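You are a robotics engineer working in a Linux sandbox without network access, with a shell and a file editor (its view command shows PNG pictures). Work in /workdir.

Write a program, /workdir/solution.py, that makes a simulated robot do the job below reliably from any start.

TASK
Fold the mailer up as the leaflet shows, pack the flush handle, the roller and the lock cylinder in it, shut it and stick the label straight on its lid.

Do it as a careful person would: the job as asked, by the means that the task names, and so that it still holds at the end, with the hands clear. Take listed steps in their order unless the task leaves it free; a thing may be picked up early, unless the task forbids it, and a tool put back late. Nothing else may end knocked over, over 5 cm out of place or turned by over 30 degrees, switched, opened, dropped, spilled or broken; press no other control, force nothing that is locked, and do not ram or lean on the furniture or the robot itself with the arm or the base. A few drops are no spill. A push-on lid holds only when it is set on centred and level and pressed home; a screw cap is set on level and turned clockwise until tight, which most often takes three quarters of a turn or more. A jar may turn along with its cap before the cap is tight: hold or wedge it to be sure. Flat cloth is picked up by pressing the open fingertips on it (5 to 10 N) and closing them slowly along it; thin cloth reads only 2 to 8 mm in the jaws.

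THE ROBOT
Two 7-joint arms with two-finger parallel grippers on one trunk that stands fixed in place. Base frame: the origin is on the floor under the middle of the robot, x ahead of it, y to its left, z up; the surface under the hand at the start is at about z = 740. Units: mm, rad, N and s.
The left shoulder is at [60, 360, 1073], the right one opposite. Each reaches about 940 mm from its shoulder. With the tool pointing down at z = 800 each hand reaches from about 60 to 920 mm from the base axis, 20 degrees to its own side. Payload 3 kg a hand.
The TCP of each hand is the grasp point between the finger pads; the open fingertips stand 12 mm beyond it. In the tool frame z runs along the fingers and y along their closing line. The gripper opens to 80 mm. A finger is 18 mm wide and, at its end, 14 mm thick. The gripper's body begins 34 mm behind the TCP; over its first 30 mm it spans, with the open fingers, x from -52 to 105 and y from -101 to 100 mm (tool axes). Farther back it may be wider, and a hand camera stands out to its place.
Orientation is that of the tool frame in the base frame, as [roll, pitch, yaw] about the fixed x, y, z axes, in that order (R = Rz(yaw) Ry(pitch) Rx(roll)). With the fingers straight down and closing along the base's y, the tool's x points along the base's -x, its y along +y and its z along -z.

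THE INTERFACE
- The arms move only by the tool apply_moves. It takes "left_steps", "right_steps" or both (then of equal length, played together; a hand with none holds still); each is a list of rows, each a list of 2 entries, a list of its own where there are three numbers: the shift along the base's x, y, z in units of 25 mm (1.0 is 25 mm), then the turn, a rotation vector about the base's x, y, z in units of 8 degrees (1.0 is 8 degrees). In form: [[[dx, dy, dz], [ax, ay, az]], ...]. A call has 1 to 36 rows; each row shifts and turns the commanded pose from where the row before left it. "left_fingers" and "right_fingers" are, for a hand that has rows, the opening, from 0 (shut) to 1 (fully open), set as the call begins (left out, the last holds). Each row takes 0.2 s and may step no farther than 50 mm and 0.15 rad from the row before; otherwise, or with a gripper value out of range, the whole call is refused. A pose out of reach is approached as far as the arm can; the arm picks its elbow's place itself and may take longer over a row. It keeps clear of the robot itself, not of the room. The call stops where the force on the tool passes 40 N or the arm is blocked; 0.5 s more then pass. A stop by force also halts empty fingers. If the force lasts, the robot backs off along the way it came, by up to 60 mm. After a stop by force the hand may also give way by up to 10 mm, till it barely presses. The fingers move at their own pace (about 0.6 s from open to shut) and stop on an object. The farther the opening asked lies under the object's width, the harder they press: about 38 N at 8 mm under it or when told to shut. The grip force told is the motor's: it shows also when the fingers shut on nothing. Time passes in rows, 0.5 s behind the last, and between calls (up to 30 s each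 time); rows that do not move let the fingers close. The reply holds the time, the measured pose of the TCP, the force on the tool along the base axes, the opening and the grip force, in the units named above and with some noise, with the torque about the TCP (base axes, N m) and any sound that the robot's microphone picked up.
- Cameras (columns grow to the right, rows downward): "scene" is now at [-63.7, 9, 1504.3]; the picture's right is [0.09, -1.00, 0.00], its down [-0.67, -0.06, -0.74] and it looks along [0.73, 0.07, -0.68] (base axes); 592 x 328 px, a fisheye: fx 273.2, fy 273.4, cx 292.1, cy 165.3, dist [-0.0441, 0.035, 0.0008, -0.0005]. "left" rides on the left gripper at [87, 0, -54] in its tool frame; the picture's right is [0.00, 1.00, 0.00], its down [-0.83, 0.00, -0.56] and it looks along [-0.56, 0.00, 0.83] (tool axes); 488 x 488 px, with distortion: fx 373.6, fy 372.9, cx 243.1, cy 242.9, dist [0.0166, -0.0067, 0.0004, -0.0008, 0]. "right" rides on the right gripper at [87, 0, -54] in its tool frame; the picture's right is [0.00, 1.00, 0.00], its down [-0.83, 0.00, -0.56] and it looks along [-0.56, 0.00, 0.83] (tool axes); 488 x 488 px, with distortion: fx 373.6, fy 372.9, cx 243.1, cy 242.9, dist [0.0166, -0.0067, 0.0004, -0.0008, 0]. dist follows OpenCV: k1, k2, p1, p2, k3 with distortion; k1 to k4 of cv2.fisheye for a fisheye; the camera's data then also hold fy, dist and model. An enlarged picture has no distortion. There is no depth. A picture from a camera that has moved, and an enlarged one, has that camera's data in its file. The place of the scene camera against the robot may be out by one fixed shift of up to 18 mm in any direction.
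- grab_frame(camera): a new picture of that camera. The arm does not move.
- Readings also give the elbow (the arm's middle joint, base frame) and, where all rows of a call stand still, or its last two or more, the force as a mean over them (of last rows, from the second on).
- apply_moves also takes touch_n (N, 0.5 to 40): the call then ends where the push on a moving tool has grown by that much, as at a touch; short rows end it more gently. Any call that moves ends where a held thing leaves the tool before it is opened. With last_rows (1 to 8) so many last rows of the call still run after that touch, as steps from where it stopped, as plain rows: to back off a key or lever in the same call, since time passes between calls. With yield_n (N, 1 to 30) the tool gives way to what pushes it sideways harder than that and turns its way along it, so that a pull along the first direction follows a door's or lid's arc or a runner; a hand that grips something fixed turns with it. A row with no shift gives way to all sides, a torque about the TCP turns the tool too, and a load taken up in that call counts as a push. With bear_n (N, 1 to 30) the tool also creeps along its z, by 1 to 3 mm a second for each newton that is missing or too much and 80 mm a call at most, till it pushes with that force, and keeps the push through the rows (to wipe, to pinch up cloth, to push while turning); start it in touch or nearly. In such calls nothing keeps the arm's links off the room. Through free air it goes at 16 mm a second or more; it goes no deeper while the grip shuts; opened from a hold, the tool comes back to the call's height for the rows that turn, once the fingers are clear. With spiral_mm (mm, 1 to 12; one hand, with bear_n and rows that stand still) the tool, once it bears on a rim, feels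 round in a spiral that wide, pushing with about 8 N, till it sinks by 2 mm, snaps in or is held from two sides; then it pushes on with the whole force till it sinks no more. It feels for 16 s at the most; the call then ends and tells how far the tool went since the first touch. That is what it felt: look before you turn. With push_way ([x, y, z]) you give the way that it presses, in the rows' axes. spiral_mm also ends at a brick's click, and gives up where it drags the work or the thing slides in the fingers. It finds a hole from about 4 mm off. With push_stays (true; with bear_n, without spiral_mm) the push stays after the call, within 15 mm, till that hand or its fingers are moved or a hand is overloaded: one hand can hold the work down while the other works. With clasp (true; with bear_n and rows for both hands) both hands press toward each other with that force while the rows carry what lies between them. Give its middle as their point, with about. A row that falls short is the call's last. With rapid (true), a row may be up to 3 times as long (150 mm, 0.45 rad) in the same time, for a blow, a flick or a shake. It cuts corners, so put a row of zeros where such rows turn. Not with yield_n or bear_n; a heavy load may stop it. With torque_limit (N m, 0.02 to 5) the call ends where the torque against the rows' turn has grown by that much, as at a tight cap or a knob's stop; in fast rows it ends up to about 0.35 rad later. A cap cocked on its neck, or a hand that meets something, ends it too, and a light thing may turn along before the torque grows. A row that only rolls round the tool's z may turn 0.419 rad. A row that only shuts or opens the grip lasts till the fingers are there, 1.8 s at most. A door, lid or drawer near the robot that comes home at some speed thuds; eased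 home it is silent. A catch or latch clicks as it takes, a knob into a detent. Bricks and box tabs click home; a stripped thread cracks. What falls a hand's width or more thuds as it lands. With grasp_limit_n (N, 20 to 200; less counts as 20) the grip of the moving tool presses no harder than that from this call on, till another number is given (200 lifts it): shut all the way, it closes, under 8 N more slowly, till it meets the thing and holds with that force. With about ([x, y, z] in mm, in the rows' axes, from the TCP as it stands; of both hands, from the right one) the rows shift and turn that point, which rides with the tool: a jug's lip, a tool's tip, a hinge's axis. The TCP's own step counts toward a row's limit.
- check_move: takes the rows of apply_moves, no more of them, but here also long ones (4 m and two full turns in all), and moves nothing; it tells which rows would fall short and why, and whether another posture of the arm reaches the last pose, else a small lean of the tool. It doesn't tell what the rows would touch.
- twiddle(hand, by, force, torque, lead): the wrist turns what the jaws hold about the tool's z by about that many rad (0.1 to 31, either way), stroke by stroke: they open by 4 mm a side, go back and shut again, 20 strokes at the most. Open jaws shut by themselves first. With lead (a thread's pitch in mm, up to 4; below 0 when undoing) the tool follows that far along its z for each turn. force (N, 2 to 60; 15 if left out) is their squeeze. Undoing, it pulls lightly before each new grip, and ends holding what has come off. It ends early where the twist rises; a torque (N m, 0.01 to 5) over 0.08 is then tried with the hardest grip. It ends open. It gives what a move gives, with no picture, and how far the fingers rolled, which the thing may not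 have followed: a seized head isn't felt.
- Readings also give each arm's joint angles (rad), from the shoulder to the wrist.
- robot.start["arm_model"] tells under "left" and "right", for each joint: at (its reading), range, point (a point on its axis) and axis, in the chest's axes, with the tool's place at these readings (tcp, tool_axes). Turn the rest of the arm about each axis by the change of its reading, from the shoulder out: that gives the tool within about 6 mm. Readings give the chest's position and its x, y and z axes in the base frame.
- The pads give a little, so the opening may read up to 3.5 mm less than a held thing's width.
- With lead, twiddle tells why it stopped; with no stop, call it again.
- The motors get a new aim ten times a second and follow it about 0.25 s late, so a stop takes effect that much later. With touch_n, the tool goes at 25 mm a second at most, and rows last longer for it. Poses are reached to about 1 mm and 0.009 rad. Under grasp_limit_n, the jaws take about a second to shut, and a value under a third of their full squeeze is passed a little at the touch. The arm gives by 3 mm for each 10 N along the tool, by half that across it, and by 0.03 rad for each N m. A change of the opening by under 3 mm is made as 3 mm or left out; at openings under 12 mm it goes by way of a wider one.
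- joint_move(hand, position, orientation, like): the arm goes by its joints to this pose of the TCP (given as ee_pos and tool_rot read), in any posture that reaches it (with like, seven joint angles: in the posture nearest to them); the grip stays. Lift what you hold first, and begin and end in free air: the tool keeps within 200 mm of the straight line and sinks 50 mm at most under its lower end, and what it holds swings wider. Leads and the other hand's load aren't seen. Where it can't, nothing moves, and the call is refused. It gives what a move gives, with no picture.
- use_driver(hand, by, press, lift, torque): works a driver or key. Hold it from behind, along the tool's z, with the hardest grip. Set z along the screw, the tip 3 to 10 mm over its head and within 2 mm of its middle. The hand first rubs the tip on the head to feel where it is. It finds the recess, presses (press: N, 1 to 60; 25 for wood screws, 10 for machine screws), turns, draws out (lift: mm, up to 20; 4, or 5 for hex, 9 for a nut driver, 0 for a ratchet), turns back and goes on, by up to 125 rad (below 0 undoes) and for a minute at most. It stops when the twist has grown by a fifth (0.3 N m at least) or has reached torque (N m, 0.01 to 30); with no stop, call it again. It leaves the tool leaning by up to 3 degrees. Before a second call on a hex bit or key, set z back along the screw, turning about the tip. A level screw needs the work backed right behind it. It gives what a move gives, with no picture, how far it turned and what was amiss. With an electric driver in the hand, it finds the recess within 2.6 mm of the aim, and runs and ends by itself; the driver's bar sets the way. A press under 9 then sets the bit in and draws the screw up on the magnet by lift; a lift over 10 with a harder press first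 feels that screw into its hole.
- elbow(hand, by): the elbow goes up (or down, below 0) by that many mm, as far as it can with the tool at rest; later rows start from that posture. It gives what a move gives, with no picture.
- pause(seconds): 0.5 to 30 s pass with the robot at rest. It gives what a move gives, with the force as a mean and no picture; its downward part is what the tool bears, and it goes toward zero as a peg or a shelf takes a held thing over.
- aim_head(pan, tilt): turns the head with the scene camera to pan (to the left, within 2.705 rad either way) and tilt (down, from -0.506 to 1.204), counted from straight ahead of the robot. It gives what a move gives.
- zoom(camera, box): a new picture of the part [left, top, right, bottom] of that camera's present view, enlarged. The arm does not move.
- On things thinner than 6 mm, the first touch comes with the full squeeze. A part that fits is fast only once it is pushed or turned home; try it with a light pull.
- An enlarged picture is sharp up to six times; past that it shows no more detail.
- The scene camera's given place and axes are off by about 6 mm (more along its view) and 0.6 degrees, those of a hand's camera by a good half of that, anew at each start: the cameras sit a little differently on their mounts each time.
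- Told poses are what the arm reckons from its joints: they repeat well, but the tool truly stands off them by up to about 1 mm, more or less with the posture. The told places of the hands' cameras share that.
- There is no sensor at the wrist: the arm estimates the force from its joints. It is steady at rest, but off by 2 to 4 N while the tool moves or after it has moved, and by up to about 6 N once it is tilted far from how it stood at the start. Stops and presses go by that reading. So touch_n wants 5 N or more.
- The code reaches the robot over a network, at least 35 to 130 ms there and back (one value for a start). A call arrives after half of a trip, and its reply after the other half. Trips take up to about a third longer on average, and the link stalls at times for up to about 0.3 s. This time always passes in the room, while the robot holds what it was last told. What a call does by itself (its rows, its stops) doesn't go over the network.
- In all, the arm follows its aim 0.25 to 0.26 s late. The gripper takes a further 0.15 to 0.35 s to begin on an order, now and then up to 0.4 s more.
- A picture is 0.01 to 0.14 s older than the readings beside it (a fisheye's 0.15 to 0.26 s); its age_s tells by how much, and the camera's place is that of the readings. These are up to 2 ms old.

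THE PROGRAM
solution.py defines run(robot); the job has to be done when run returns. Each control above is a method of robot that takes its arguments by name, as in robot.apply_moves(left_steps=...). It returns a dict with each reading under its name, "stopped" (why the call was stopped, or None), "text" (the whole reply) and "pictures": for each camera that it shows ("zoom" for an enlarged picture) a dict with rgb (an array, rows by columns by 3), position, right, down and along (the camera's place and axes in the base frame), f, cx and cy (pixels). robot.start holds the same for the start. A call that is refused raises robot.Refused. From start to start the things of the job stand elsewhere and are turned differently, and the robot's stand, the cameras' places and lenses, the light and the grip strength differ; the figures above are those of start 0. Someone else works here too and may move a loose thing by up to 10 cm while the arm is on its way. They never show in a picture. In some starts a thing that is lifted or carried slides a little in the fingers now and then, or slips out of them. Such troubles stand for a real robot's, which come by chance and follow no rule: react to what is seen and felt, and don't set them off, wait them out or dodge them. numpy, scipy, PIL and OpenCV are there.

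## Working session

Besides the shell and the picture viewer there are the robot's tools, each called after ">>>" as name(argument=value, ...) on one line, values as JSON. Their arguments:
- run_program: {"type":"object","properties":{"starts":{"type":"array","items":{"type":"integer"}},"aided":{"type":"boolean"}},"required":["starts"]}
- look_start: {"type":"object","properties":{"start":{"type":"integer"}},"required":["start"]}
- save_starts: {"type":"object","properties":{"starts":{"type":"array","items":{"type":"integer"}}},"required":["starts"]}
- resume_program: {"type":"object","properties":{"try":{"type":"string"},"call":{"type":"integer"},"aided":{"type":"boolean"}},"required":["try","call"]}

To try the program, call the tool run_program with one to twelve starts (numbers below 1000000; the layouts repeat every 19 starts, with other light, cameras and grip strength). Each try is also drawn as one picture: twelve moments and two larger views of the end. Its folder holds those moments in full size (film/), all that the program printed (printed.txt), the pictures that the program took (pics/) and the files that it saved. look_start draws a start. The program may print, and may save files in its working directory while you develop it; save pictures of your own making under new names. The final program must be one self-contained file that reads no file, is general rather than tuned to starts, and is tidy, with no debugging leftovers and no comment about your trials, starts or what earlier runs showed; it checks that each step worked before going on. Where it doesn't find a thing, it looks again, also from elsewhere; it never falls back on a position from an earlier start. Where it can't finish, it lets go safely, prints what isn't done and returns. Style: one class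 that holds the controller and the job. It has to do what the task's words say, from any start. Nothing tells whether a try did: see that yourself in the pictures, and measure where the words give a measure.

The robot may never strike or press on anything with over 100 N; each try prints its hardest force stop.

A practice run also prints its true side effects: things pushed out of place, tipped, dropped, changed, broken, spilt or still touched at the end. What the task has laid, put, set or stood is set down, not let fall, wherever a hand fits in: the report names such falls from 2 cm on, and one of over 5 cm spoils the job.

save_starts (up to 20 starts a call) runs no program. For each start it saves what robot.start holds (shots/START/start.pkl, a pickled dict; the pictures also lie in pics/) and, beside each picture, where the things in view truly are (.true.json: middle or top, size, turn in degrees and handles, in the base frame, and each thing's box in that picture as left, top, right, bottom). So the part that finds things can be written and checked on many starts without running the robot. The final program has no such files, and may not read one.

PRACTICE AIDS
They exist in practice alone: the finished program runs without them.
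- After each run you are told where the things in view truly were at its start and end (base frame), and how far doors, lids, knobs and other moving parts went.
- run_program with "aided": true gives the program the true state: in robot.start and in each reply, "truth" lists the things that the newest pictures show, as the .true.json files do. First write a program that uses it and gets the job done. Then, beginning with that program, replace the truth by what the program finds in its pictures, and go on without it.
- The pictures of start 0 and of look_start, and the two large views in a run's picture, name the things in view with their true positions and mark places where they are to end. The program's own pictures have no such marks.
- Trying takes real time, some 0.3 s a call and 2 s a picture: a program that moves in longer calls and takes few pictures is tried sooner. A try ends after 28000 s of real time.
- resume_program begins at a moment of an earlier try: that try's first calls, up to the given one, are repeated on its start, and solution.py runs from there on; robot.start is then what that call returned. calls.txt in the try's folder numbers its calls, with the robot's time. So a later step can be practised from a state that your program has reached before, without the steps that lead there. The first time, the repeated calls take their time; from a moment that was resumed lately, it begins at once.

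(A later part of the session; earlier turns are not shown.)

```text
truly, at the start (base frame, mm): mailer middle [426.0, -71.0, 741.0], turned -112.0 degrees; flush handle middle [552.0, 188.0, 748.0], turned 176.0 degrees; mailer inside top [429.0, -72.0, 743.0], turned -112.0 degrees; roller middle [304.0, 232.0, 748.0], turned -121.0 degrees; lock cylinder middle [402.0, 248.0, 747.0], turned -85.0 degrees; label middle [359.0, -407.0, 815.0], turned -96.0 degrees; mailer right lid wing middle [541.0, -244.0, 741.0], turned to 0.0 degrees (shut 90.0, open 0.0); mailer tuck flap middle [659.0, -163.0, 741.0], turned to -0.0 degrees (shut 90.0, open 0.0); mailer lid middle [584.0, -134.0, 741.0], turned to -0.0 degrees (shut 90.0, open 0.0); mailer right back ear middle [457.0, -223.0, 741.0], turned to 0.0 degrees (shut 90.0, open 0.0); label feeder middle [397.0, -411.0, 777.0], turned -96.0 degrees; mailer left inner wall middle [500.0, 118.0, 741.0], turned to 0.0 degrees (shut 90.0, open 0.0); mailer back wall middle [506.0, -103.0, 741.0], turned to -0.0 degrees (shut 90.0, open 0.0); mailer left wall top middle [488.0, 88.0, 741.0], turned to 0.0 degrees (shut 90.0, open 0.0); mailer left outer wall middle [476.0, 57.0, 741.0], turned to 0.0 degrees (shut 90.0, open 0.0); mailer right outer wall middle [375.0, -199.0, 741.0], turned to 0.0 degrees (shut 90.0, open 0.0)
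truly, at the end (base frame, mm): mailer middle [426.0, -71.0, 741.0], turned -112.0 degrees; flush handle middle [552.0, 188.0, 748.0], turned 176.0 degrees; mailer inside top [429.0, -72.0, 743.0], turned -112.0 degrees; roller middle [304.0, 232.0, 748.0], turned -121.0 degrees; lock cylinder middle [402.0, 248.0, 747.0], turned -85.0 degrees; label middle [359.0, -407.0, 815.0], turned -96.0 degrees; label feeder middle [397.0, -411.0, 777.0], turned -96.0 degrees; folded blue work t-shirt middle [458.0, 580.0, 769.0], turned -89.0 degrees; louvre slat middle [461.0, -645.0, 764.0], turned -90.0 degrees; louvre slat middle [431.0, -645.0, 764.0], turned -90.0 degrees; louvre slat middle [401.0, -645.0, 764.0], turned -90.0 degrees; white keeper strip middle [521.0, -640.0, 746.0], turned -1.0 degrees; folded blue work t-shirt middle [453.0, 582.0, 749.0], turned -91.0 degrees; louvre slat middle [371.0, -645.0, 764.0], turned -90.0 degrees; white keeper strip middle [573.0, -640.0, 746.0], turned 1.0 degrees; louvre slat middle [341.0, -645.0, 764.0], turned -90.0 degrees
truly, parts that move: mailer right lid wing turns from 90 (shut) to 0 (open) degrees: 0 at the start, 0 to 0 on the way, 0 at the end; mailer tuck flap turns from 90 (shut) to 0 (open) degrees: -0 at the start, -0 to -0 on the way, -0 at the end; mailer lid turns from 90 (shut) to 0 (open) degrees: -0 at the start, -0 to -0 on the way, -0 at the end; mailer right back ear turns from 90 (shut) to 0 (open) degrees: 0 at the start, 0 to 0 on the way, 0 at the end; mailer left inner wall turns from 90 (shut) to 0 (open) degrees: 0 at the start, 0 to 0 on the way, 0 at the end; mailer back wall turns from 90 (shut) to 0 (open) degrees: -0 at the start, -0 to -0 on the way, -0 at the end; mailer left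 wall top turns from 90 (shut) to 0 (open) degrees: 0 at the start, 0 to 0 on the way, 0 at the end; mailer left outer wall turns from 90 (shut) to 0 (open) degrees: 0 at the start, 0 to 0 on the way, 0 at the end
Trouble in making room: the label is not in sight
Trouble in making room: the label is not in sight
Trouble in making room: the label is not in sight
Trouble in making room: the label is not in sight
Trouble in making room: the label is not in sight
Trouble in making room: the label is not in sight
Not done: making room, creasing the right inner wall, creasing the left inner wall, creasing the front wall, f

start 2495: the program ran to its end; ended at 1169 s after 555 calls; force stops 0; side effects: none; picture: runs/103_start2495/film.png
truly, at the start (base frame, mm): mailer middle [402.0, -124.0, 741.0], turned -78.0 degrees; flush handle middle [367.0, 139.0, 748.0], turned -1.0 degrees; mailer inside top [406.0, -124.0, 743.0], turned -78.0 degrees; roller middle [604.0, 124.0, 748.0], turned 54.0 degrees; lock cylinder middle [515.0, 182.0, 747.0], turned -84.0 degrees; label middle [478.0, -473.0, 815.0], turned -118.0 degrees; mailer right inner wall middle [444.0, -323.0, 741.0], turned to 0.0 degrees (shut 90.0, open 0.0); mailer right wall top middle [437.0, -292.0, 741.0], turned to 0.0 degrees (shut 90.0, open 0.0); mailer right outer wall middle [430.0, -260.0, 741.0], turned to 0.0 degrees (shut 90.0, open 0.0); mailer right back ear middle [511.0, -234.0, 741.0], turned to 0.0 degrees (shut 90.0, open 0.0); mailer left lid wing middle [545.0, 27.0, 741.0], turned to 0.0 degrees (shut 90.0, open 0.0); label feeder middle [512.0, -491.0, 777.0], turned -118.0 degrees; mailer right front ear middle [346.0, -269.0, 741.0], turned to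 -0.0 degrees (shut 90.0, open 0.0); mailer left back ear middle [458.0, 20.0, 741.0], turned to 0.0 degrees (shut 90.0, open 0.0); mailer right lid wing middle [594.0, -205.0, 741.0], turned to 0.0 degrees (shut 90.0, open 0.0); mailer back wall middle [486.0, -107.0, 741.0], turned to -0.0 degrees (shut 90.0, open 0.0)
truly, at the end (base frame, mm): mailer middle [406.0, -23.0, 741.0], turned -91.0 degrees; label middle [406.0, -42.0, 800.0], turned -91.0 degrees; label feeder middle [512.0, -491.0, 777.0], turned -118.0 degrees; folded blue work t-shirt middle [508.0, 480.0, 769.0], turned -89.0 degrees; folded blue work t-shirt middle [503.0, 482.0, 749.0], turned -91.0 degrees; mailer right wall top middle [403.0, -128.0, 801.0], turned to 85.0 degrees (shut 90.0, open 0.0); mailer right outer wall middle [403.0, -132.0, 771.0], turned to 89.5 degrees (shut 90.0, open 0.0); mailer left wall top middle [408.0, 82.0, 801.0], turned to 86.6 degrees (shut 90.0, open 0.0); mailer right inner wall middle [403.0, -125.0, 772.0], turned to 94.2 degrees (shut 90.0, open 0.0); mailer right lid wing middle [404.0, -120.0, 776.0], turned to 89.9 degrees (shut 90.0, open 0.0); mailer right front ear middle [371.0, -128.0, 770.0], turned to 89.5 degrees (shut 90.0, open 0.0); mailer left outer wall middle [408.0, 85.0, 771.0], turned to 89.5 degrees (shut 90.0, open 0.0); louvre slat middle [481.0, -745.0, 764.0], turned -90.0 degrees; louvre slat middle [451.0, -745.0, 764.0], turned -90.0 degrees; louvre slat middle [511.0, -745.0, 764.0], turned -90.0 degrees; mailer left inner wall middle [408.0, 78.0, 772.0], turned to 92.7 degrees (shut 90.0, open 0.0)
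truly, parts that move: mailer right inner wall turns from 90 (shut) to 0 (open) degrees: 0 at the start, 0 to 154.3 on the way, 94.2 at the end; mailer right wall top turns from 90 (shut) to 0 (open) degrees: 0 at the start, 0 to 87.5 on the way, 85 at the end; mailer right outer wall turns from 90 (shut) to 0 (open) degrees: 0 at the start, -9.4 to 90.5 on the way, 89.5 at the end; mailer right back ear turns from 90 (shut) to 0 (open) degrees: 0 at the start, -0.1 to 145.9 on the way, 89.5 at the end; mailer left lid wing turns from 90 (shut) to 0 (open) degrees: 0 at the start, -7 to 153.3 on the way, 91.2 at the end; mailer right front ear turns from 90 (shut) to 0 (open) degrees: -0 at the start, -12 to 138.2 on the way, 89.5 at the end; mailer left back ear turns from 90 (shut) to 0 (open) degrees: 0 at the start, 0 to 145.6 on the way, 89.5 at the end; mailer right lid wing turns from 90 (shut) to 0 (open) degrees: 0 at the start, -0.1 to 151.3 on the way, 89.9 at the end

start 2497: the program ran to its end; ended at 1155 s after 561 calls; force stops 0; side effects: none; picture: runs/103_start2497/film.png
truly, at the start (base frame, mm): mailer middle [393.0, -132.0, 741.0], turned -101.0 degrees; flush handle middle [630.0, 127.0, 748.0], turned -119.0 degrees; mailer inside top [397.0, -133.0, 743.0], turned -101.0 degrees; roller middle [360.0, 135.0, 748.0], turned 61.0 degrees; lock cylinder middle [544.0, 58.0, 747.0], turned -77.0 degrees; label middle [608.0, -498.0, 815.0], turned -80.0 degrees; mailer left inner wall middle [434.0, 67.0, 741.0], turned to 0.0 degrees (shut 90.0, open 0.0); mailer left wall top middle [427.0, 35.0, 741.0], turned to 0.0 degrees (shut 90.0, open 0.0); mailer left outer wall middle [421.0, 3.0, 741.0], turned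 to 0.0 degrees (shut 90.0, open 0.0); mailer left back ear middle [502.0, -22.0, 741.0], turned to 0.0 degrees (shut 90.0, open 0.0); mailer left front ear middle [336.0, 12.0, 741.0], turned to -0.0 degrees (shut 90.0, open 0.0); mailer left lid wing middle [585.0, -50.0, 741.0], turned to 0.0 degrees (shut 90.0, open 0.0); mailer back wall middle [478.0, -149.0, 741.0], turned to -0.0 degrees (shut 90.0, open 0.0); mailer right back ear middle [451.0, -276.0, 741.0], turned to 0.0 degrees (shut 90.0, open 0.0); mailer right lid wing middle [538.0, -282.0, 741.0], turned to 0.0 degrees (shut 90.0, open 0.0); mailer lid middle [560.0, -166.0, 741.0], turned to -0.0 degrees (shut 90.0, open 0.0)
truly, at the end (base frame, mm): mailer middle [451.0, -24.0, 741.0], turned -94.0 degrees; label middle [450.0, -44.0, 800.0], turned -94.0 degrees; folded blue work t-shirt middle [508.0, 480.0, 769.0], turned -89.0 degrees; folded blue work t-shirt middle [503.0, 482.0, 749.0], turned -91.0 degrees; label feeder middle [646.0, -492.0, 777.0], turned -80.0 degrees; mailer right wall top middle [445.0, -129.0, 801.0], turned to 84.9 degrees (shut 90.0, open 0.0); mailer right outer wall middle [444.0, -132.0, 771.0], turned to 89.5 degrees (shut 90.0, open 0.0); mailer right inner wall middle [445.0, -125.0, 772.0], turned to 94.4 degrees (shut 90.0, open 0.0); mailer right lid wing middle [446.0, -120.0, 776.0], turned to 89.7 degrees (shut 90.0, open 0.0); mailer left wall top middle [458.0, 81.0, 801.0], turned to 87.4 degrees (shut 90.0, open 0.0); mailer right front ear middle [413.0, -126.0, 770.0], turned to 89.5 degrees (shut 90.0, open 0.0); mailer left outer wall middle [458.0, 85.0, 771.0], turned to 89.5 degrees (shut 90.0, open 0.0); mailer left front ear middle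 [426.0, 83.0, 770.0], turned to 89.5 degrees (shut 90.0, open 0.0); mailer left inner wall middle [457.0, 78.0, 772.0], turned to 91.9 degrees (shut 90.0, open 0.0); mailer left lid wing middle [458.0, 73.0, 777.0], turned to 90.7 degrees (shut 90.0, open 0.0); louvre slat middle [481.0, -745.0, 764.0], turned -90.0 degrees
truly, parts that move: mailer left inner wall turns from 90 (shut) to 0 (open) degrees: 0 at the start, 0 to 154.2 on the way, 91.9 at the end; mailer left wall top turns from 90 (shut) to 0 (open) degrees: 0 at the start, 0 to 89.3 on the way, 87.4 at the end; mailer left outer wall turns from 90 (shut) to 0 (open) degrees: 0 at the start, -0.7 to 90.5 on the way, 89.5 at the end; mailer left back ear turns from 90 (shut) to 0 (open) degrees: 0 at the start, 0 to 147.1 on the way, 89.5 at the end; mailer left front ear turns from 90 (shut) to 0 (open) degrees: -0 at the start, -96.4 to 137.8 on the way, 89.5 at the end; mailer left lid wing turns from 90 (shut) to 0 (open) degrees: 0 at the start, -6.8 to 152.8 on the way, 90.7 at the end; mailer back wall turns from 90 (shut) to 0 (open) degrees: -0 at the start, -0.1 to 91.3 on the way, 91 at the end; mailer right back ear turns from 90 (shut) to 0 (open) degrees: 0 at the start, 0 to 146.6 on the way, 89.5 at the end

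start 2501: the program ran to its end; ended at 1157 s after 557 calls; force stops 0; side effects: none; picture: runs/103_start2501/film.png
truly, at the start (base frame, mm): mailer middle [455.0, 38.0, 741.0], turned 170.0 degrees; flush handle middle [520.0, 229.0, 748.0], turned 95.0 degrees; mailer inside top [454.0, 34.0, 743.0], turned 170.0 degrees; roller middle [632.0, 227.0, 748.0], turned -18.0 degrees; lock cylinder middle [430.0, 285.0, 747.0], turned -82.0 degrees; label middle [429.0, -385.0, 815.0], turned -90.0 degrees; mailer left lid wing middle [542.0, -151.0, 741.0], turned to 0.0 degrees (shut 90.0, open 0.0); mailer left back ear middle [568.0, -68.0, 741.0], turned to 0.0 degrees (shut 90.0, open 0.0); mailer lid middle [426.0, -130.0, 741.0], turned to -0.0 degrees (shut 90.0, open 0.0); mailer tuck flap middle [412.0, -210.0, 741.0], turned to -0.0 degrees (shut 90.0, open 0.0); label feeder middle [467.0, -385.0, 777.0], turned -90.0 degrees; mailer back wall middle [440.0, -47.0, 741.0], turned to -0.0 degrees (shut 90.0, open 0.0); mailer front wall middle [470.0, 122.0, 741.0], turned to 0.0 degrees (shut 90.0, open 0.0); leaflet middle [805.0, -50.0, 873.0], turned -90.0 degrees; mailer left outer wall middle [591.0, 14.0, 741.0], turned to -0.0 degrees (shut 90.0, open 0.0); mailer left wall top middle [623.0, 8.0, 741.0], turned to 0.0 degrees (shut 90.0, open 0.0)
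truly, at the end (base frame, mm): mailer middle [432.0, -2.0, 741.0], turned -95.0 degrees; label middle [432.0, -21.0, 800.0], turned -95.0 degrees; label feeder middle [467.0, -385.0, 777.0], turned -90.0 degrees; folded blue work t-shirt middle [458.0, 580.0, 769.0], turned -89.0 degrees; folded blue work t-shirt middle [453.0, 582.0, 749.0], turned -91.0 degrees; louvre slat middle [461.0, -645.0, 764.0], turned -90.0 degrees; louvre slat middle [431.0, -645.0, 764.0], turned -90.0 degrees; louvre slat middle [401.0, -645.0, 764.0], turned -90.0 degrees; white keeper strip middle [521.0, -640.0, 746.0], turned -1.0 degrees; louvre slat middle [371.0, -645.0, 764.0], turned -90.0 degrees; white keeper strip middle [573.0, -640.0, 746.0], turned 1.0 degrees; mailer left wall top middle [442.0, 103.0, 801.0], turned to 87.3 degrees (shut 90.0, open 0.0); mailer right wall top middle [423.0, -107.0, 801.0], turned to 86.4 degrees (shut 90.0, open 0.0); louvre slat middle [341.0, -645.0, 764.0], turned -90.0 degrees; mailer left outer wall middle [442.0, 106.0, 771.0], turned to 89.5 degrees (shut 90.0, open 0.0); mailer right outer wall middle [422.0, -110.0, 771.0], turned to 89.5 degrees (shut 90.0, open 0.0)
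truly, parts that move: mailer left lid wing turns from 90 (shut) to 0 (open) degrees: 0 at the start, -6.8 to 151.5 on the way, 90 at the end; mailer left back ear turns from 90 (shut) to 0 (open) degrees: 0 at the start, 0 to 143.9 on the way, 89.5 at the end; mailer lid turns from 90 (shut) to 0 (open) degrees: -0 at the start, -88.6 to 91.5 on the way, 91.5 at the end; mailer tuck flap turns from 90 (shut) to 0 (open) degrees: -0 at the start, -0 to 114 on the way, 88.1 at the end; mailer back wall turns from 90 (shut) to 0 (open) degrees: -0 at the start, -0 to 91.3 on the way, 90.9 at the end; mailer front wall turns from 90 (shut) to 0 (open) degrees: 0 at the start, 0 to 141.7 on the way, 89.5 at the end; mailer left outer wall turns from 90 (shut) to 0 (open) degrees: -0 at the start, -1 to 90.6 on the way, 89.5 at the end; mailer left wall top turns from 90 (shut) to 0 (open) degrees: 0 at the start, 0 to 89.4 on the way, 87.3 at the end

start 2504: the program ran to its end; ended at 1054 s after 528 calls; force stops 1, the hardest at 40 N; side effects: none; picture: runs/103_start2504/film.png
truly, at the start (base frame, mm): mailer middle [536.0, -101.0, 741.0], turned -111.0 degrees; flush handle middle [775.0, 125.0, 748.0], turned -120.0 degrees; mailer inside top [540.0, -102.0, 743.0], turned -111.0 degrees; roller middle [463.0, 246.0, 748.0], turned -132.0 degrees; lock cylinder middle [570.0, 289.0, 747.0], turned -53.0 degrees; label middle [575.0, -399.0, 815.0], turned -109.0 degrees; mailer right back ear middle [569.0, -252.0, 741.0], turned to 0.0 degrees (shut 90.0, open 0.0); mailer right outer wall middle [487.0, -230.0, 741.0], turned to -0.0 degrees (shut 90.0, open 0.0); mailer back wall middle [617.0, -131.0, 741.0], turned to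 -0.0 degrees (shut 90.0, open 0.0); mailer right wall top middle [476.0, -261.0, 741.0], turned to 0.0 degrees (shut 90.0, open 0.0); mailer right lid wing middle [654.0, -272.0, 741.0], turned to 0.0 degrees (shut 90.0, open 0.0); mailer right inner wall middle [464.0, -291.0, 741.0], turned to 0.0 degrees (shut 90.0, open 0.0); mailer lid middle [696.0, -161.0, 741.0], turned to -0.0 degrees (shut 90.0, open 0.0); label feeder middle [611.0, -412.0, 777.0], turned -109.0 degrees; mailer right front ear middle [411.0, -192.0, 741.0], turned to -0.0 degrees (shut 90.0, open 0.0); mailer left inner wall middle [608.0, 89.0, 741.0], turned to 0.0 degrees (shut 90.0, open 0.0)
truly, at the end (base frame, mm): mailer middle [463.0, -26.0, 741.0], turned -94.0 degrees; label middle [465.0, -48.0, 800.0], turned -94.0 degrees; label feeder middle [611.0, -412.0, 777.0], turned -109.0 degrees; folded blue work t-shirt middle [608.0, 580.0, 769.0], turned -89.0 degrees; louvre slat middle [491.0, -645.0, 764.0], turned -90.0 degrees; louvre slat middle [461.0, -645.0, 764.0], turned -90.0 degrees; louvre slat middle [521.0, -645.0, 764.0], turned -90.0 degrees; louvre slat middle [431.0, -645.0, 764.0], turned -90.0 degrees; folded blue work t-shirt middle [603.0, 582.0, 749.0], turned -91.0 degrees; louvre slat middle [551.0, -645.0, 764.0], turned -90.0 degrees; louvre slat middle [581.0, -645.0, 764.0], turned -90.0 degrees; louvre slat middle [611.0, -645.0, 764.0], turned -90.0 degrees; mailer right wall top middle [456.0, -131.0, 801.0], turned to 85.1 degrees (shut 90.0, open 0.0); mailer right outer wall middle [456.0, -135.0, 771.0], turned to 89.5 degrees (shut 90.0, open 0.0); mailer right inner wall middle [457.0, -128.0, 772.0], turned to 94.2 degrees (shut 90.0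, open 0.0); mailer right lid wing middle [458.0, -123.0, 776.0], turned to 90.2 degrees (shut 90.0, open 0.0)
truly, parts that move: mailer right back ear turns from 90 (shut) to 0 (open) degrees: 0 at the start, 0 to 147 on the way, 89.5 at the end; mailer right outer wall turns from 90 (shut) to 0 (open) degrees: -0 at the start, -9.8 to 90.5 on the way, 89.5 at the end; mailer back wall turns from 90 (shut) to 0 (open) degrees: -0 at the start, -0 to 91.3 on the way, 90.9 at the end; mailer right wall top turns from 90 (shut) to 0 (open) degrees: 0 at the start, 0 to 87.7 on the way, 85.1 at the end; mailer right lid wing turns from 90 (shut) to 0 (open) degrees: 0 at the start, 0 to 151.6 on the way, 90.2 at the end; mailer right inner wall turns from 90 (shut) to 0 (open) degrees: 0 at the start, 0 to 154.4 on the way, 94.2 at the end; mailer lid turns from 90 (shut) to 0 (open) degrees: -0 at the start, -90 to 91.5 on the way, 91.5 at the end; mailer right front ear turns from 90 (shut) to 0 (open) degrees: -0 at the start, -11.6 to 137.6 on the way, 89.5 at the end

start 2507: the program ran to its end; ended at 1125 s after 547 calls; force stops 1, the hardest at 40 N; side effects: none; picture: runs/103_start2507/film.png
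truly, at the start (base frame, mm): mailer middle [516.0, -83.0, 741.0], turned -71.0 degrees; flush handle middle [670.0, 201.0, 748.0], turned 27.0 degrees; mailer inside top [520.0, -82.0, 743.0], turned -71.0 degrees; roller middle [457.0, 225.0, 748.0], turned 106.0 degrees; lock cylinder middle [528.0, 199.0, 747.0], turned -114.0 degrees; label middle [619.0, -436.0, 815.0], turned -55.0 degrees; label feeder middle [650.0, -414.0, 777.0], turned -55.0 degrees; mailer right inner wall middle [582.0, -275.0, 741.0], turned to 0.0 degrees (shut 90.0, open 0.0); mailer right wall top middle [571.0, -244.0, 741.0], turned to 0.0 degrees (shut 90.0, open 0.0); mailer right outer wall middle [561.0, -213.0, 741.0], turned to 0.0 degrees (shut 90.0, open 0.0); mailer right back ear middle [638.0, -178.0, 741.0], turned to 0.0 degrees (shut 90.0, open 0.0); mailer right front ear middle [478.0, -233.0, 741.0], turned to -0.0 degrees (shut 90.0, open 0.0); mailer right lid wing middle [716.0, -140.0, 741.0], turned to 0.0 degrees (shut 90.0, open 0.0); mailer left inner wall middle [450.0, 109.0, 741.0], turned to 0.0 degrees (shut 90.0, open 0.0); mailer left back ear middle [554.0, 67.0, 741.0], turned to 0.0 degrees (shut 90.0, open 0.0); mailer back wall middle [597.0, -55.0, 741.0], turned to -0.0 degrees (shut 90.0, open 0.0)
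truly, at the end (base frame, mm): mailer middle [460.0, -28.0, 741.0], turned -93.0 degrees; label middle [464.0, -50.0, 800.0], turned -94.0 degrees; folded blue work t-shirt middle [558.0, 530.0, 769.0], turned -89.0 degrees; label feeder middle [650.0, -414.0, 777.0], turned -55.0 degrees; folded blue work t-shirt middle [553.0, 532.0, 749.0], turned -91.0 degrees; louvre slat middle [471.0, -695.0, 764.0], turned -90.0 degrees; louvre slat middle [501.0, -695.0, 764.0], turned -90.0 degrees; louvre slat middle [441.0, -695.0, 764.0], turned -90.0 degrees; louvre slat middle [531.0, -695.0, 764.0], turned -90.0 degrees; mailer right wall top middle [454.0, -133.0, 801.0], turned to 86.3 degrees (shut 90.0, open 0.0); louvre slat middle [411.0, -695.0, 764.0], turned -90.0 degrees; louvre slat middle [561.0, -695.0, 764.0], turned -90.0 degrees; louvre slat middle [381.0, -695.0, 764.0], turned -90.0 degrees; mailer right outer wall middle [454.0, -136.0, 771.0], turned to 89.5 degrees (shut 90.0, open 0.0); mailer right inner wall middle [455.0, -129.0, 772.0], turned to 93.0 degrees (shut 90.0, open 0.0); mailer right lid wing middle [456.0, -124.0, 776.0], turned to 90.2 degrees (shut 90.0, open 0.0)
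truly, parts that move: mailer right inner wall turns from 90 (shut) to 0 (open) degrees: 0 at the start, 0 to 154.3 on the way, 93 at the end; mailer right wall top turns from 90 (shut) to 0 (open) degrees: 0 at the start, 0 to 88.6 on the way, 86.3 at the end; mailer right outer wall turns from 90 (shut) to 0 (open) degrees: 0 at the start, -5.5 to 90.5 on the way, 89.5 at the end; mailer right back ear turns from 90 (shut) to 0 (open) degrees: 0 at the start, 0 to 148.3 on the way, 89.5 at the end; mailer right front ear turns from 90 (shut) to 0 (open) degrees: -0 at the start, -13.4 to 137.5 on the way, 89.5 at the end; mailer right lid wing turns from 90 (shut) to 0 (open) degrees: 0 at the start, 0 to 151.9 on the way, 90.2 at the end; mailer left inner wall turns from 90 (shut) to 0 (open) degrees: 0 at the start, 0 to 154.3 on the way, 91.6 at the end; mailer left back ear turns from 90 (shut) to 0 (open) degrees: 0 at the start, 0 to 144.7 on the way, 89.5 at the end
```

```bash
cd /workdir; cat lg.sh; for s in 2492 2489; do echo == $s; cut -c1-230 runs/103_start$s/log.txt | head -50; done; for s in 2502 2506 2490 2504 2507; do echo == $s; grep -A1 "passed its limit" runs/103_start$s/log.txt | cut -c1-260; done; grep -h Trouble runs/103_start*/log.txt | cut -c1-120 | sort | uniq -c
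```

```text
# lg.sh RUN START [from-step]
sed -n "/^${3:-00} /,\$p" runs/$1_start$2/log.txt | grep -v "^  \[[0-9]*\] posture" | sed 's/:[0-9][0-9][0-9]*//g; s/ (1 is at the shoulder)//; s/; the commanded pose is now.* @/ @/; s/; the commanded pose is now.*//; s/suit < travel < //; s/approach < //' | cut -c1-${W:-190}
== 2492
00 finding the blank @0 t=0 cpu=1
  [20] look 0.90 moved[0.6 0.8 0.2] err[-0.5 -1.2 -0.1]  
01 making room @20 t=27 cpu=2
  [21] label 75.0 [ 355.2 -405.7  274.3] ([354.0, -407.0, 815.0], -86.0, 0, 'rel 141') mine 141.3
  edge 276.0 start [475.5 -73.2 132.9] stage [500.  30. 270.] work [460. -10. -90.] 38
  [25] aside lock cylinder [553.4 307.1 114.9] [596. 305. 120.] 0
  [39] aside flush handle [443.5 302.1  34.7] [716. 275. 120.] 0
  [41] posture left 1 off 0.02
  [57] look 0.91 moved[0.5 1.2 0.1] err[-0.4 -1.2 -0.1]  
  cages 38 [(15, {'left': ((1, -1), 0), 'right': ((-1, 1), 90)}), (12, {'left': ((1, -1), 0), 'right': ((-1, 1), 0)})]
  [72] look 0.93 moved[ 1.1 -0.5 -0.9] err[-0.5 -1.2  0.6]  
  cages 23 [(22, {'left': ((-1, -1), 0), 'right': ((1, 1), 90)}), (21, {'left': ((-1, -1), 0), 'right': ((1, 1), 90)})]
  [74] posture right 1 off 0.02
  [84] STOP stopped in row 36 (left hand): the force on the tool passed its limit at 40 N (the reading @ slide_blank:1373 < make_room:1125
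        l p[  98. -140.   12.] e[270.3 -71.3  -0.9] F[-0.  1.  0.] o0.0 q[-0.9  1.1  1.1  2.5 -1.6  0.9  1.5] | r p[-24. 207.  12.] e[-191.1  133.4   -0.8] F[-3.  2. -0.] o0.0 q[-0.7  0.9  1.   2.2 -1.3  0.7 -0.4]
  [84] raised at slide_blank:1373 < make_room:1125
Trouble in making room: stopped in row 36 (left hand): the force on the tool passed its limit at 40 N (the readings are from after the stop); the commanded pose is now the measured one
  [91] look 0.09 moved[-34.5 -36.8  86.4] err[ 34.5  36.8 -86.4]  
Trouble in making room: the mailer does not look as it should
  [95] look 0.09 moved[-34.5 -36.8  86.4] err[ 34.5  36.8 -86.4]  
Trouble in making room: the mailer does not look as it should
  [99] look 0.08 moved[-34.5 -36.8  86.4] err[ 34.5  36.8 -86.4]  
Trouble in making room: the mailer does not look as it should
  [103] look 0.09 moved[-34.5 -36.8  86.4] err[ 34.5  36.8 -86.4]  
Trouble in making room: the mailer does not look as it should
  [107] look 0.08 moved[-34.5 -36.8  86.4] err[ 34.5  36.8 -86.4]  
Trouble in making room: the mailer does not look as it should
Not done: making room, creasing the right inner wall, creasing the left inner wall, creasing the front wall, folding the right back ear, folding the left back ear, raising the front wall, standing the front wall upright, folding t
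end @109 t=142
== 2489
00 finding the blank @0 t=0 cpu=1
  [20] look 0.94 moved[ 0.5 -0.2 -0.4] err[-1.2  0.4  0.4]  
01 making room @20 t=27 cpu=2
  [21] label 75.0 None ([359.0, -407.0, 815.0], -96.0, 0, 'rel 16') 
  [24] label 75.0 None ([359.0, -407.0, 815.0], -96.0, 0, 'rel 16') 
  [28] label 75.0 None ([359.0, -407.0, 815.0], -96.0, 0, 'rel 16') 
  [32] label 75.0 None ([359.0, -407.0, 815.0], -96.0, 0, 'rel 16') 
  [33] raised at seek:1095 < seek_label:1099 < find_things:1106 < make_room:1122
Trouble in making room: the label is not in sight
  [35] look 0.92 moved[ 1.2 -0.4 -0.4] err[-1.3  0.5  0.4]  
  [36] label 75.0 None ([359.0, -407.0, 815.0], -96.0, 0, 'rel 16') 
  [39] label 75.0 None ([359.0, -407.0, 815.0], -96.0, 0, 'rel 16') 
  [43] label 75.0 None ([359.0, -407.0, 815.0], -96.0, 0, 'rel 16') 
  [47] label 75.0 None ([359.0, -407.0, 815.0], -96.0, 0, 'rel 16') 
  [48] raised at seek:1095 < seek_label:1099 < find_things:1106 < make_room:1122
Trouble in making room: the label is not in sight
  [50] look 0.91 moved[ 1.3 -0.5 -0.4] err[-1.3  0.5  0.4]  
  [51] label 75.0 None ([359.0, -407.0, 815.0], -96.0, 0, 'rel 16') 
  [54] label 75.0 None ([359.0, -407.0, 815.0], -96.0, 0, 'rel 16') 
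  [58] label 75.0 None ([359.0, -407.0, 815.0], -96.0, 0, 'rel 16') 
  [62] label 75.0 None ([359.0, -407.0, 815.0], -96.0, 0, 'rel 16') 
  [63] raised at seek:1095 < seek_label:1099 < find_things:1106 < make_room:1122
Trouble in making room: the label is not in sight
  [65] look 0.94 moved[ 1.3 -0.5 -0.4] err[-1.2  0.5  0.4]  
  [66] label 75.0 None ([359.0, -407.0, 815.0], -96.0, 0, 'rel 16') 
  [69] label 75.0 None ([359.0, -407.0, 815.0], -96.0, 0, 'rel 16') 
  [73] label 75.0 None ([359.0, -407.0, 815.0], -96.0, 0, 'rel 16') 
  [77] label 75.0 None ([359.0, -407.0, 815.0], -96.0, 0, 'rel 16') 
  [78] raised at seek:1095 < seek_label:1099 < find_things:1106 < make_room:1122
Trouble in making room: the label is not in sight
  [80] look 0.92 moved[ 1.2 -0.5 -0.4] err[-1.2  0.5  0.4]  
  [81] label 75.0 None ([359.0, -407.0, 815.0], -96.0, 0, 'rel 16') 
  [84] label 75.0 None ([359.0, -407.0, 815.0], -96.0, 0, 'rel 16') 
  [88] label 75.0 None ([359.0, -407.0, 815.0], -96.0, 0, 'rel 16') 
  [92] label 75.0 None ([359.0, -407.0, 815.0], -96.0, 0, 'rel 16') 
  [93] raised at seek:1095 < seek_label:1099 < find_things:1106 < make_room:1122
Trouble in making room: the label is not in sight
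  [95] look 0.93 moved[ 1.2 -0.5 -0.4] err[-1.1  0.5  0.4]  
  [96] label 75.0 None ([359.0, -407.0, 815.0], -96.0, 0, 'rel 16') 
  [99] label 75.0 None ([359.0, -407.0, 815.0], -96.0, 0, 'rel 16') 
  [103] label 75.0 None ([359.0, -407.0, 815.0], -96.0, 0, 'rel 16') 
  [107] label 75.0 None ([359.0, -407.0, 815.0], -96.0, 0, 'rel 16') 
  [108] raised at seek:1095 < seek_label:1099 < find_things:1106 < make_room:1122
Trouble in making room: the label is not in sight
Not done: making room, creasing the right inner wall, creasing the left inner wall, creasing the front wall, folding the right back ear, folding the left back ear, raising the front wall, standing the front wall upright, folding t
end @110 t=146
== 2502
  [281] STOP stopped in row 10 (right hand): the force on the tool passed its limit at 40 N (the readin @ roll_side:1635 < <genexpr>:1647 < lock_side:1647 < fold_right_side:1662
        l p[-120.   17.   37.] e[0.7 0.1 5.1] F[-1.  1. -1.] o2.5 q[-0.8  1.1  1.2  2.4 -1.7  0.9  1.2] | r p[105.  -6.  30.] e[ 0.8  2.2 -6.1] F[ 0. -1.  5.] o13.0 q[-0.9  1.2  1.2  2.4 -1.6  1.   1.5]
== 2506
  [357] STOP stopped in row 8 (left hand): the force on the tool passed its limit at 40 N (the readings @ roll_side:1635 < <genexpr>:1647 < lock_side:1647 < fold_left_side:1671
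        l p[-106.   -7.   30.] e[-1.8  0.8 -6.2] F[ 2. -2.  0.] o9.2 q[-0.7  1.2  1.2  2.4 -1.5  1.   1.5] | r p[ 68. -58.  50.] e[ 0.3 -0.5 -0.1] F[-3.  2. -2.] o2.7 q[ 1.4  0.3 -0.6  2.6  2.   0.5 -2.5]
== 2490
  [331] STOP stopped in row 3 (left hand): the force on the tool passed its limit at 40 N (the readings @ roll_side:1635 < <genexpr>:1647 < lock_side:1647 < fold_left_side:1671
        l p[-105.   -7.   30.] e[-0.7  1.1 -6.4] F[ 0. -1. -0.] o9.2 q[-0.9  1.1  1.2  2.5 -1.6  1.   1.4] | r p[ 68. -58.  50.] e[-0.1 -0.5  0. ] F[-1. -2. -2.] o3.0 q[ 1.4  0.3 -0.4  2.6  2.1  0.4 -2.5]
== 2504
  [318] STOP stopped in row 1 (left hand): the force on the tool passed its limit at 40 N (the readings @ roll_side:1635 < <genexpr>:1647 < lock_side:1647 < fold_left_side:1671
        l p[-105.   -8.   30.] e[-0.5  0.3 -6.1] F[-0. -0.  1.] o9.0 q[-0.7  1.1  1.1  2.3 -1.4  0.9  1.4] | r p[ 67. -57.  50.] e[-0.5  0.6  0.2] F[ 0. -1.  0.] o2.9 q[-1.1  1.4  1.1  2.5 -1.8  0.7 -0.1]
== 2507
  [297] STOP stopped in row 1 (right hand): the force on the tool passed its limit at 40 N (the reading @ roll_side:1635 < <genexpr>:1647 < lock_side:1647 < fold_right_side:1662
        l p[-120.   15.   36.] e[ 0.9 -1.2  4.8] F[-1.  1.  0.] o2.6 q[-0.7  1.   1.1  2.3 -1.6  0.8  1.2] | r p[106.  -6.  30.] e[ 1.6  1.6 -6.1] F[-0. -1.  1.] o8.9 q[-0.8  1.   1.1  2.4 -1.4  0.8  1.4]
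      1 Trouble in making room: stopped in row 36 (left hand): the force on the tool passed its limit at 40 N (the readings are 
      6 Trouble in making room: the label is not in sight
      5 Trouble in making room: the mailer does not look as it should
```

```bash
cd /workdir && cat src/c_see.py
```

```text
    # ---- pictures

    def picture(self, camera, around=None):
        """A new picture of a camera; with around, one enlarged to hold these points."""
        if around is None:
            view = dict(self.robot.grab_frame(camera=camera)['pictures'][camera])
        else:
            pixels = project(self.corrected(self.overview), around)[0].reshape(-1, 2)
            height, width = self.overview['rgb'].shape[:2]
            low = np.clip(pixels.min(0), 0, (width - 40, height - 40))
            high = np.clip(pixels.max(0), low + 39, (width - 1, height - 1))
            reply = self.robot.zoom(camera=camera, box=[int(v) for v in (*low, *high)])
            view = dict(reply['pictures']['zoom'])
        return self.prepare(view, camera)

    def prepare(self, view, camera):
        view['camera'] = camera
        view['axes'] = np.stack([view['right'], view['down'], view['along']], 1).astype(float)
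        view['position'] = np.array(view['position'], float)
        view['chroma'] = chroma(view['rgb'])
        view['hidden'] = self.robot_mask(view)
        return view

    def corrected(self, view, state=None):
        """A picture's camera with the error of its mount taken out."""
        error = [(state or self.state)[view['camera'], i] for i in range(6)]
        twist = Rotation.from_rotvec(error[3:], degrees=True).as_matrix()
        return {**view, 'position': view['position'] + view['axes'] @ error[:3],
                'axes': view['axes'] @ twist}

    def robot_mask(self, view):
        """The pixels that the arms and hands may cover."""
        camera = self.corrected(view)
        parts = []
        for hand in HANDS:
            position, rot = self.measured(hand)
            boxes = hand_boxes(self.reading[hand + '_opening'])
            own = hand == view['camera']
            parts += [position + rot.apply(corners(vec(*low) - 2, vec(*high) + 2))
                      for low, high in (boxes[:4] if own else boxes)]
            if not own:
                _, _, rates, joints = self.arm_pose(hand, self.joints(hand))
                shoulder, upper, elbow, wrist = joints[[0, 2, 3, 5]]
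                bend, forearm, flex = rates[3:, 3:6].T
                links = [(shoulder, upper, 75), (elbow - 60 * bend, elbow + 60 * bend, 68), (elbow, wrist, 66),
                         (wrist + 340 * forearm, wrist, 68), (wrist + 78 * SIDE[hand] * flex, wrist + 200 * forearm, 62),
                         (wrist, position - rot.apply([0, 0, WRIST]), 60),
                         (*position - rot.apply([[0, 0, 240], [0, 0, 130]]), 56)]
                parts += [np.concatenate([start + BALL * radius, end + BALL * radius]) for start, end, radius in links]
        mask = np.zeros(view['rgb'].shape[:2], np.uint8)
        for part in parts:
            pixels, depth = project(camera, part)
            if depth.min() > 10:
                fill(mask, pixels, convex=True)
        return mask > 0

    def cardness(self, view):
        """1 where a picture has the colour of card, 0 for the table's, else not a number."""
        if 'card' not in view:
            tint = view['chroma'][..., :2] - self.table_tint[view['camera']]
            level = (tint @ CARD_TINT / (CARD_TINT @ CARD_TINT)).astype(np.float32)
            vivid = cv2.morphologyEx(np.uint8(level > 2.8), cv2.MORPH_OPEN, np.ones((5, 5)))
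            unknown = view['hidden'] | (cv2.dilate(vivid, np.ones((7, 7))) > 0)
            view['card'] = np.where(unknown, np.nan, np.clip(level, 0, 1)).astype(np.float32)
        return view['card']

    def from_above(self, view, image, grid, height=0.0, outside=0.0):
        """An image as it falls on the points (rows, columns, 2) of a level plane."""
        points = np.dstack([grid, np.full(grid.shape[:2], TABLE + height)])
        pixels, depth = project(self.corrected(view), points)
        pixels[depth < 10] = -10
        return sample(image, pixels, outside)

    def learn_tint(self, view):
        """Take the table's colour in this camera from the two commonest colours on it."""
        colours = self.from_above(view, view['chroma'], MAP, outside=np.nan)
        seen = self.from_above(view, np.uint8(~view['hidden']), MAP) > 0
        colours = colours[seen & np.isfinite(colours).all(-1)]
        bins = np.arange(-0.3, 0.6, 0.01)
        counts = cv2.GaussianBlur(np.histogram2d(*colours[:, :2].T, [bins, bins])[0], (0, 0), 1.2)
        both = counts * np.roll(counts, -np.round(CARD_TINT / 0.01).astype(int), (0, 1))
        tint = bins[list(np.unravel_index(both.argmax(), both.shape))] + 0.005
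        table = colours[np.linalg.norm(colours[:, :2] - tint, axis=1) < 0.03]
        self.table_tint[view['camera']] = np.median(table[:, :2], 0)
        self.table_light[view['camera']] = np.median(table[:, 2])

    # ---- the mailer in pictures

    def mailer_points(self):
        frames = panel_frames(self.state)
        return np.concatenate([panel_points(frames, name, panel[3]) for name, panel in PANELS.items()])

    @staticmethod
    def silhouette(camera, frames):
        mask = np.zeros(camera['rgb'].shape[:2], np.uint8)
        for name, panel in PANELS.items():
            faces = [panel_points(frames, name, panel[3], face) for face in (-1, 1)]
            pixels, depth = project(camera, np.concatenate(faces))
            if depth.min() > 10:
                fill(mask, pixels, convex=True)
        return mask

    def learn_backdrop(self, view):
        """Note what looks like card or its cuts, but isn't, in an enlarged picture of the head's."""
        mailer = cv2.dilate(self.silhouette(self.corrected(view), panel_frames(self.state)), np.ones((15, 15)))
        lookalike = ((self.cardness(view) > 0.5) | (self.darkness(view) > 0.2)) & (mailer == 0)
        self.backdrop = cv2.dilate(np.uint8(lookalike), np.ones((3, 3))), homography(view)

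    def mailer_picture(self, margin=35):
        view = self.picture('scene', self.mailer_points()[:, None] + corners((-margin, -margin, 0), (margin, margin, 0)))
        if self.backdrop:
            mask, to_pixels = self.backdrop
            view['hidden'] |= cv2.warpPerspective(mask, homography(view) @ np.linalg.inv(to_pixels),
                                                  view['hidden'].shape[::-1]) > 0
        return view

    def search_mailer(self, view, yaws):
        """Find the mailer anywhere on the table; returns whether it was found."""
        card = np.nan_to_num(2 * self.from_above(view, self.cardness(view), MAP, outside=np.nan) - 1)
        half = 100
        card = np.pad(card, half).astype(np.float32)
        eye = self.corrected(view)['position']
        best = (-np.inf, None, None)
        for yaw in yaws:
            frames = panel_frames({**self.state, 'yaw': yaw})
            shape = np.zeros((2 * half + 1,) * 2, np.uint8)
            for name, panel in PANELS.items():
                points = panel_points(frames, name, panel[3]) - eye
                points = eye + points * (TABLE - eye[2]) / points[:, 2:]
                fill(shape, (points[:, 1::-1] - (self.state['y'], self.state['x'])) / CELL + half)
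            rim = cv2.dilate(shape, np.ones((7, 7))) - shape
            template = (shape.astype(np.float32) - rim) / float(shape.sum() + rim.sum())
            _, score, _, (column, row) = cv2.minMaxLoc(cv2.matchTemplate(card, template, cv2.TM_CCORR))
            if score > best[0]:
                best = (score, MAP[row, column], yaw)
        if best[0] > 0.3:
            self.state.update(x=float(best[1][0]), y=float(best[1][1]), yaw=wrap(best[2]))
        return best[0] > 0.5

    def darkness(self, view):
        """How much each pixel lies on a thin dark line, as the card's flutes are where cut."""
        if 'dark' not in view:
            dip = cv2.morphologyEx(view['chroma'][..., 2], cv2.MORPH_BLACKHAT, np.ones((9, 9)))
            dip = cv2.GaussianBlur(np.clip((dip - 0.08) / 0.4, 0, 1), (0, 0), 1)
            view['dark'] = np.where(view['hidden'], np.nan, dip).astype(np.float32)
        return view['dark']

    @staticmethod
    def flutes_in_sight(eye, frames, slant=0.0):
        """Which rim points lie on cuts across the flutes that face the eye, unhidden by any panel.

        Panels that are seen edge on, to within the sine slant, don't count.
        """
        points = rim_points(frames)
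        rays = eye - points
        facing, broadside = ((way * rays).sum(1) / np.linalg.norm(rays, axis=1) for way in (
            rim_points(frames, 0, RIM_OUTS) - points, rim_points(frames, 2 / CARD) - points))
        rows = np.flatnonzero(CUT & (np.abs(RIM_OUTS[:, 1]) > 0.6) & (facing > 0.4) & (np.abs(broadside) >= slant))
        for name, (rot, shift) in frames.items():
            start, ray = (points[rows] - shift) @ rot, rays[rows] @ rot
            share = -start[:, 2] / (ray[:, 2] + 1e-9)
            hit = (start + share[:, None] * ray)[:, :2]
            rows = rows[~((share > 0.004) & inside(PANELS[name][3], hit, -2))]
        return rows

    def match_edges(self, view, state, reach, skip):
        """Pair points of the mailer's silhouette and of its dark cuts with such edges near them."""
        camera, frames = self.corrected(view, state), panel_frames(state)
        (inner, depth), (outer, _), (ahead, _) = (
            project(camera, rim_points(frames, *values)) for values in ((1,), (-1,), (1, RIM_OUTS[:, ::-1] * (1, -1))))
        across = (ahead - inner)[:, ::-1] * (1, -1)
        across /= np.linalg.norm(across, axis=1, keepdims=True) + 1e-9
        rows, normal = np.tile(np.arange(len(inner)), 2), np.concatenate([across, -across])
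        face = np.where(((inner - outer)[rows] * normal).sum(1) > 0, 1, -1)
        pixel = np.where(face[:, None] > 0, inner[rows], outer[rows])
        beyond = sample(self.silhouette(camera, frames), pixel[:, None] + normal[:, None] * vec(2.5, 4.5)[:, None], 1)
        cuts = self.flutes_in_sight(camera['position'], frames) if view['camera'] == 'scene' else rows[:0]
        keep = (beyond.max(1) == 0) & (depth[rows] > 30)
        rows, normal, face, pixel = (np.concatenate([values[keep], more]) for values, more in (
            (rows, cuts), (normal, across[cuts]), (face, 0 * cuts), (pixel, (inner + outer)[cuts] / 2)))
        if not len(rows):
            return None
        scale = camera['f'] / depth[rows]
        span = int(np.ceil(reach * np.median(scale))) + 1
        offsets = np.arange(-span, span + 1.0)
        line = pixel[:, None] + normal[:, None] * offsets[:, None]
        fall = sum(weight * sign * sample(self.cardness(view), line - normal[:, None] * sign * k, np.nan)
                   for k, weight in ((1, 0.4), (2, 0.4), (3, 0.2)) for sign in (1, -1))
        along = normal[:, None, ::-1] * (1, -1) * scale[:, None, None]
        dark = sum(sample(self.darkness(view), line + along * k, np.nan) for k in (-2.5, 0, 2.5)) / 2
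        strength = np.where(face[:, None] == 0, dark, fall)
        strength[np.isin(RIM_PANELS[rows], list(skip))] = np.nan
        seen = np.isfinite(strength[:, span])
        strength = np.nan_to_num(strength)
        peak = np.clip((strength * (1 - 0.3 * (offsets / span) ** 2)).argmax(1), 1, 2 * span - 1)
        low, top, high = (strength[np.arange(len(peak)), peak + k] for k in (-1, 0, 1))
        found = (top > 0.4) & (top >= np.maximum(low, high)) & (np.minimum(low, high) > 0)
        shift = offsets[peak] + 0.5 * (high - low) / np.maximum(2 * top - low - high, 1e-3)
        return {'view': view, 'rows': rows[found], 'face': face[found], 'seen': seen.sum(),
                'normal': normal[found] / scale[found, None], 'pixel': (pixel + normal * shift[:, None])[found]}

    def edge_errors(self, matches, state):
        """How far, in mm, each matched point lies off its edge."""
        frames, errors = panel_frames(state), []
        middle = rim_points(frames)
        inward = rim_points(frames, 1) - middle
        for match in matches:
            points = middle[match['rows']] + inward[match['rows']] * match['face'][:, None]
            pixels = project(self.corrected(match['view'], state), points)[0]
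            errors.append(((pixels - match['pixel']) * match['normal']).sum(1))
        return np.concatenate(errors)

    def fit(self, views, doubt, reaches, skip=()):
        """Fit the values named in doubt (name: likely error) to the edges in some pictures.

        The panels in skip don't count. Returns the share of the edges in sight that were met.
        """
        keys, spread = list(doubt), np.array(list(doubt.values()), float)
        state, change = dict(self.state), np.zeros(len(keys))

        def changed(by):
            return {**self.state, **{k: self.state[k] + v for k, v in zip(keys, by * spread)}}

        for reach in reaches:
            matches = [m for m in (self.match_edges(view, state, reach, skip) for view in views) if m]
            if sum(len(m['rows']) for m in matches) < 10:
                return 0.0
            errors = self.edge_errors(matches, state)
            slopes = np.stack([(self.edge_errors(matches, changed(change + step)) - errors) / 0.01
                               for step in 0.01 * np.eye(len(keys))], 1)
            step = np.zeros(len(keys))
            for width in np.geomspace(reach, reach / 4, 6):
                weights = 0.5 / (1 + ((errors + slopes @ step) / width) ** 2) ** 2
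                information = slopes.T @ (slopes * weights[:, None]) + np.eye(len(keys))
                step = -np.linalg.solve(information, slopes.T @ (weights * errors) + change)
            change = change + step
            state = changed(change)
        self.state = state
        return (np.abs(errors + slopes @ step) < 1.8).sum() / max(sum(m['seen'] for m in matches), 1)

    def agreement(self, view, state):
        """How well a picture bears out a state, as an area in square mm."""
        camera, frames = self.corrected(view), panel_frames(state)
        pixels, depth = project(camera, rim_points(frames))
        card = np.nansum(2 * self.cardness(view)[self.silhouette(camera, frames) > 0] - 1)
        pixels = pixels[self.flutes_in_sight(camera['position'], frames, 0.06)]
        pixels = pixels[np.unique(pixels // 4, axis=0, return_index=True)[1]]
        if 'near dark' not in view:
            view['near dark'] = cv2.dilate(np.nan_to_num(self.darkness(view), nan=0.25), np.ones((3, 3)))
        dark = (np.minimum(sample(view['near dark'], pixels[None], 0.25), 0.5) - 0.25).sum() if len(pixels) else 0
        return card * (depth.mean() / camera['f']) ** 2 + 120 * dark

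    def scan(self, views, name):
        """Try all angles of a crease, and take another if the pictures clearly ask for it."""
        now = self.state[name]
        least, most = (-75, 110) if 'front ear' in name else {'lid': (-99, 93), 'tilt': (0, 40)}.get(name, (-3, 110))
        angles = [now, *np.arange(least, most, 3.0)]
        self.state[name] = max(angles, key=lambda angle: -abs(angle - now) - 60 * (angle != now) + sum(
            self.agreement(view, {**self.state, name: angle}) for view in views))

    def measure(self, views, changed=()):
        """Fit the mailer to some pictures; the creases named as changed may stand at any angle.

        Returns the share of the edges in sight that were met.
        """
        place = {'x': 5, 'y': 5, 'yaw': 2}
        moved = set(changed)
        for name in CREASES:
            if PANELS[name][0] in moved:
                moved.add(name)
        self.fit(views, place, (10, 5), moved)
        for name in changed:
            self.scan(views, name)
        creases = {name: 3 for name in CREASES if name not in self.locked}
        return self.fit(views, {**place, **creases, **dict.fromkeys(changed, 6)}, (6, 3, 2))
```

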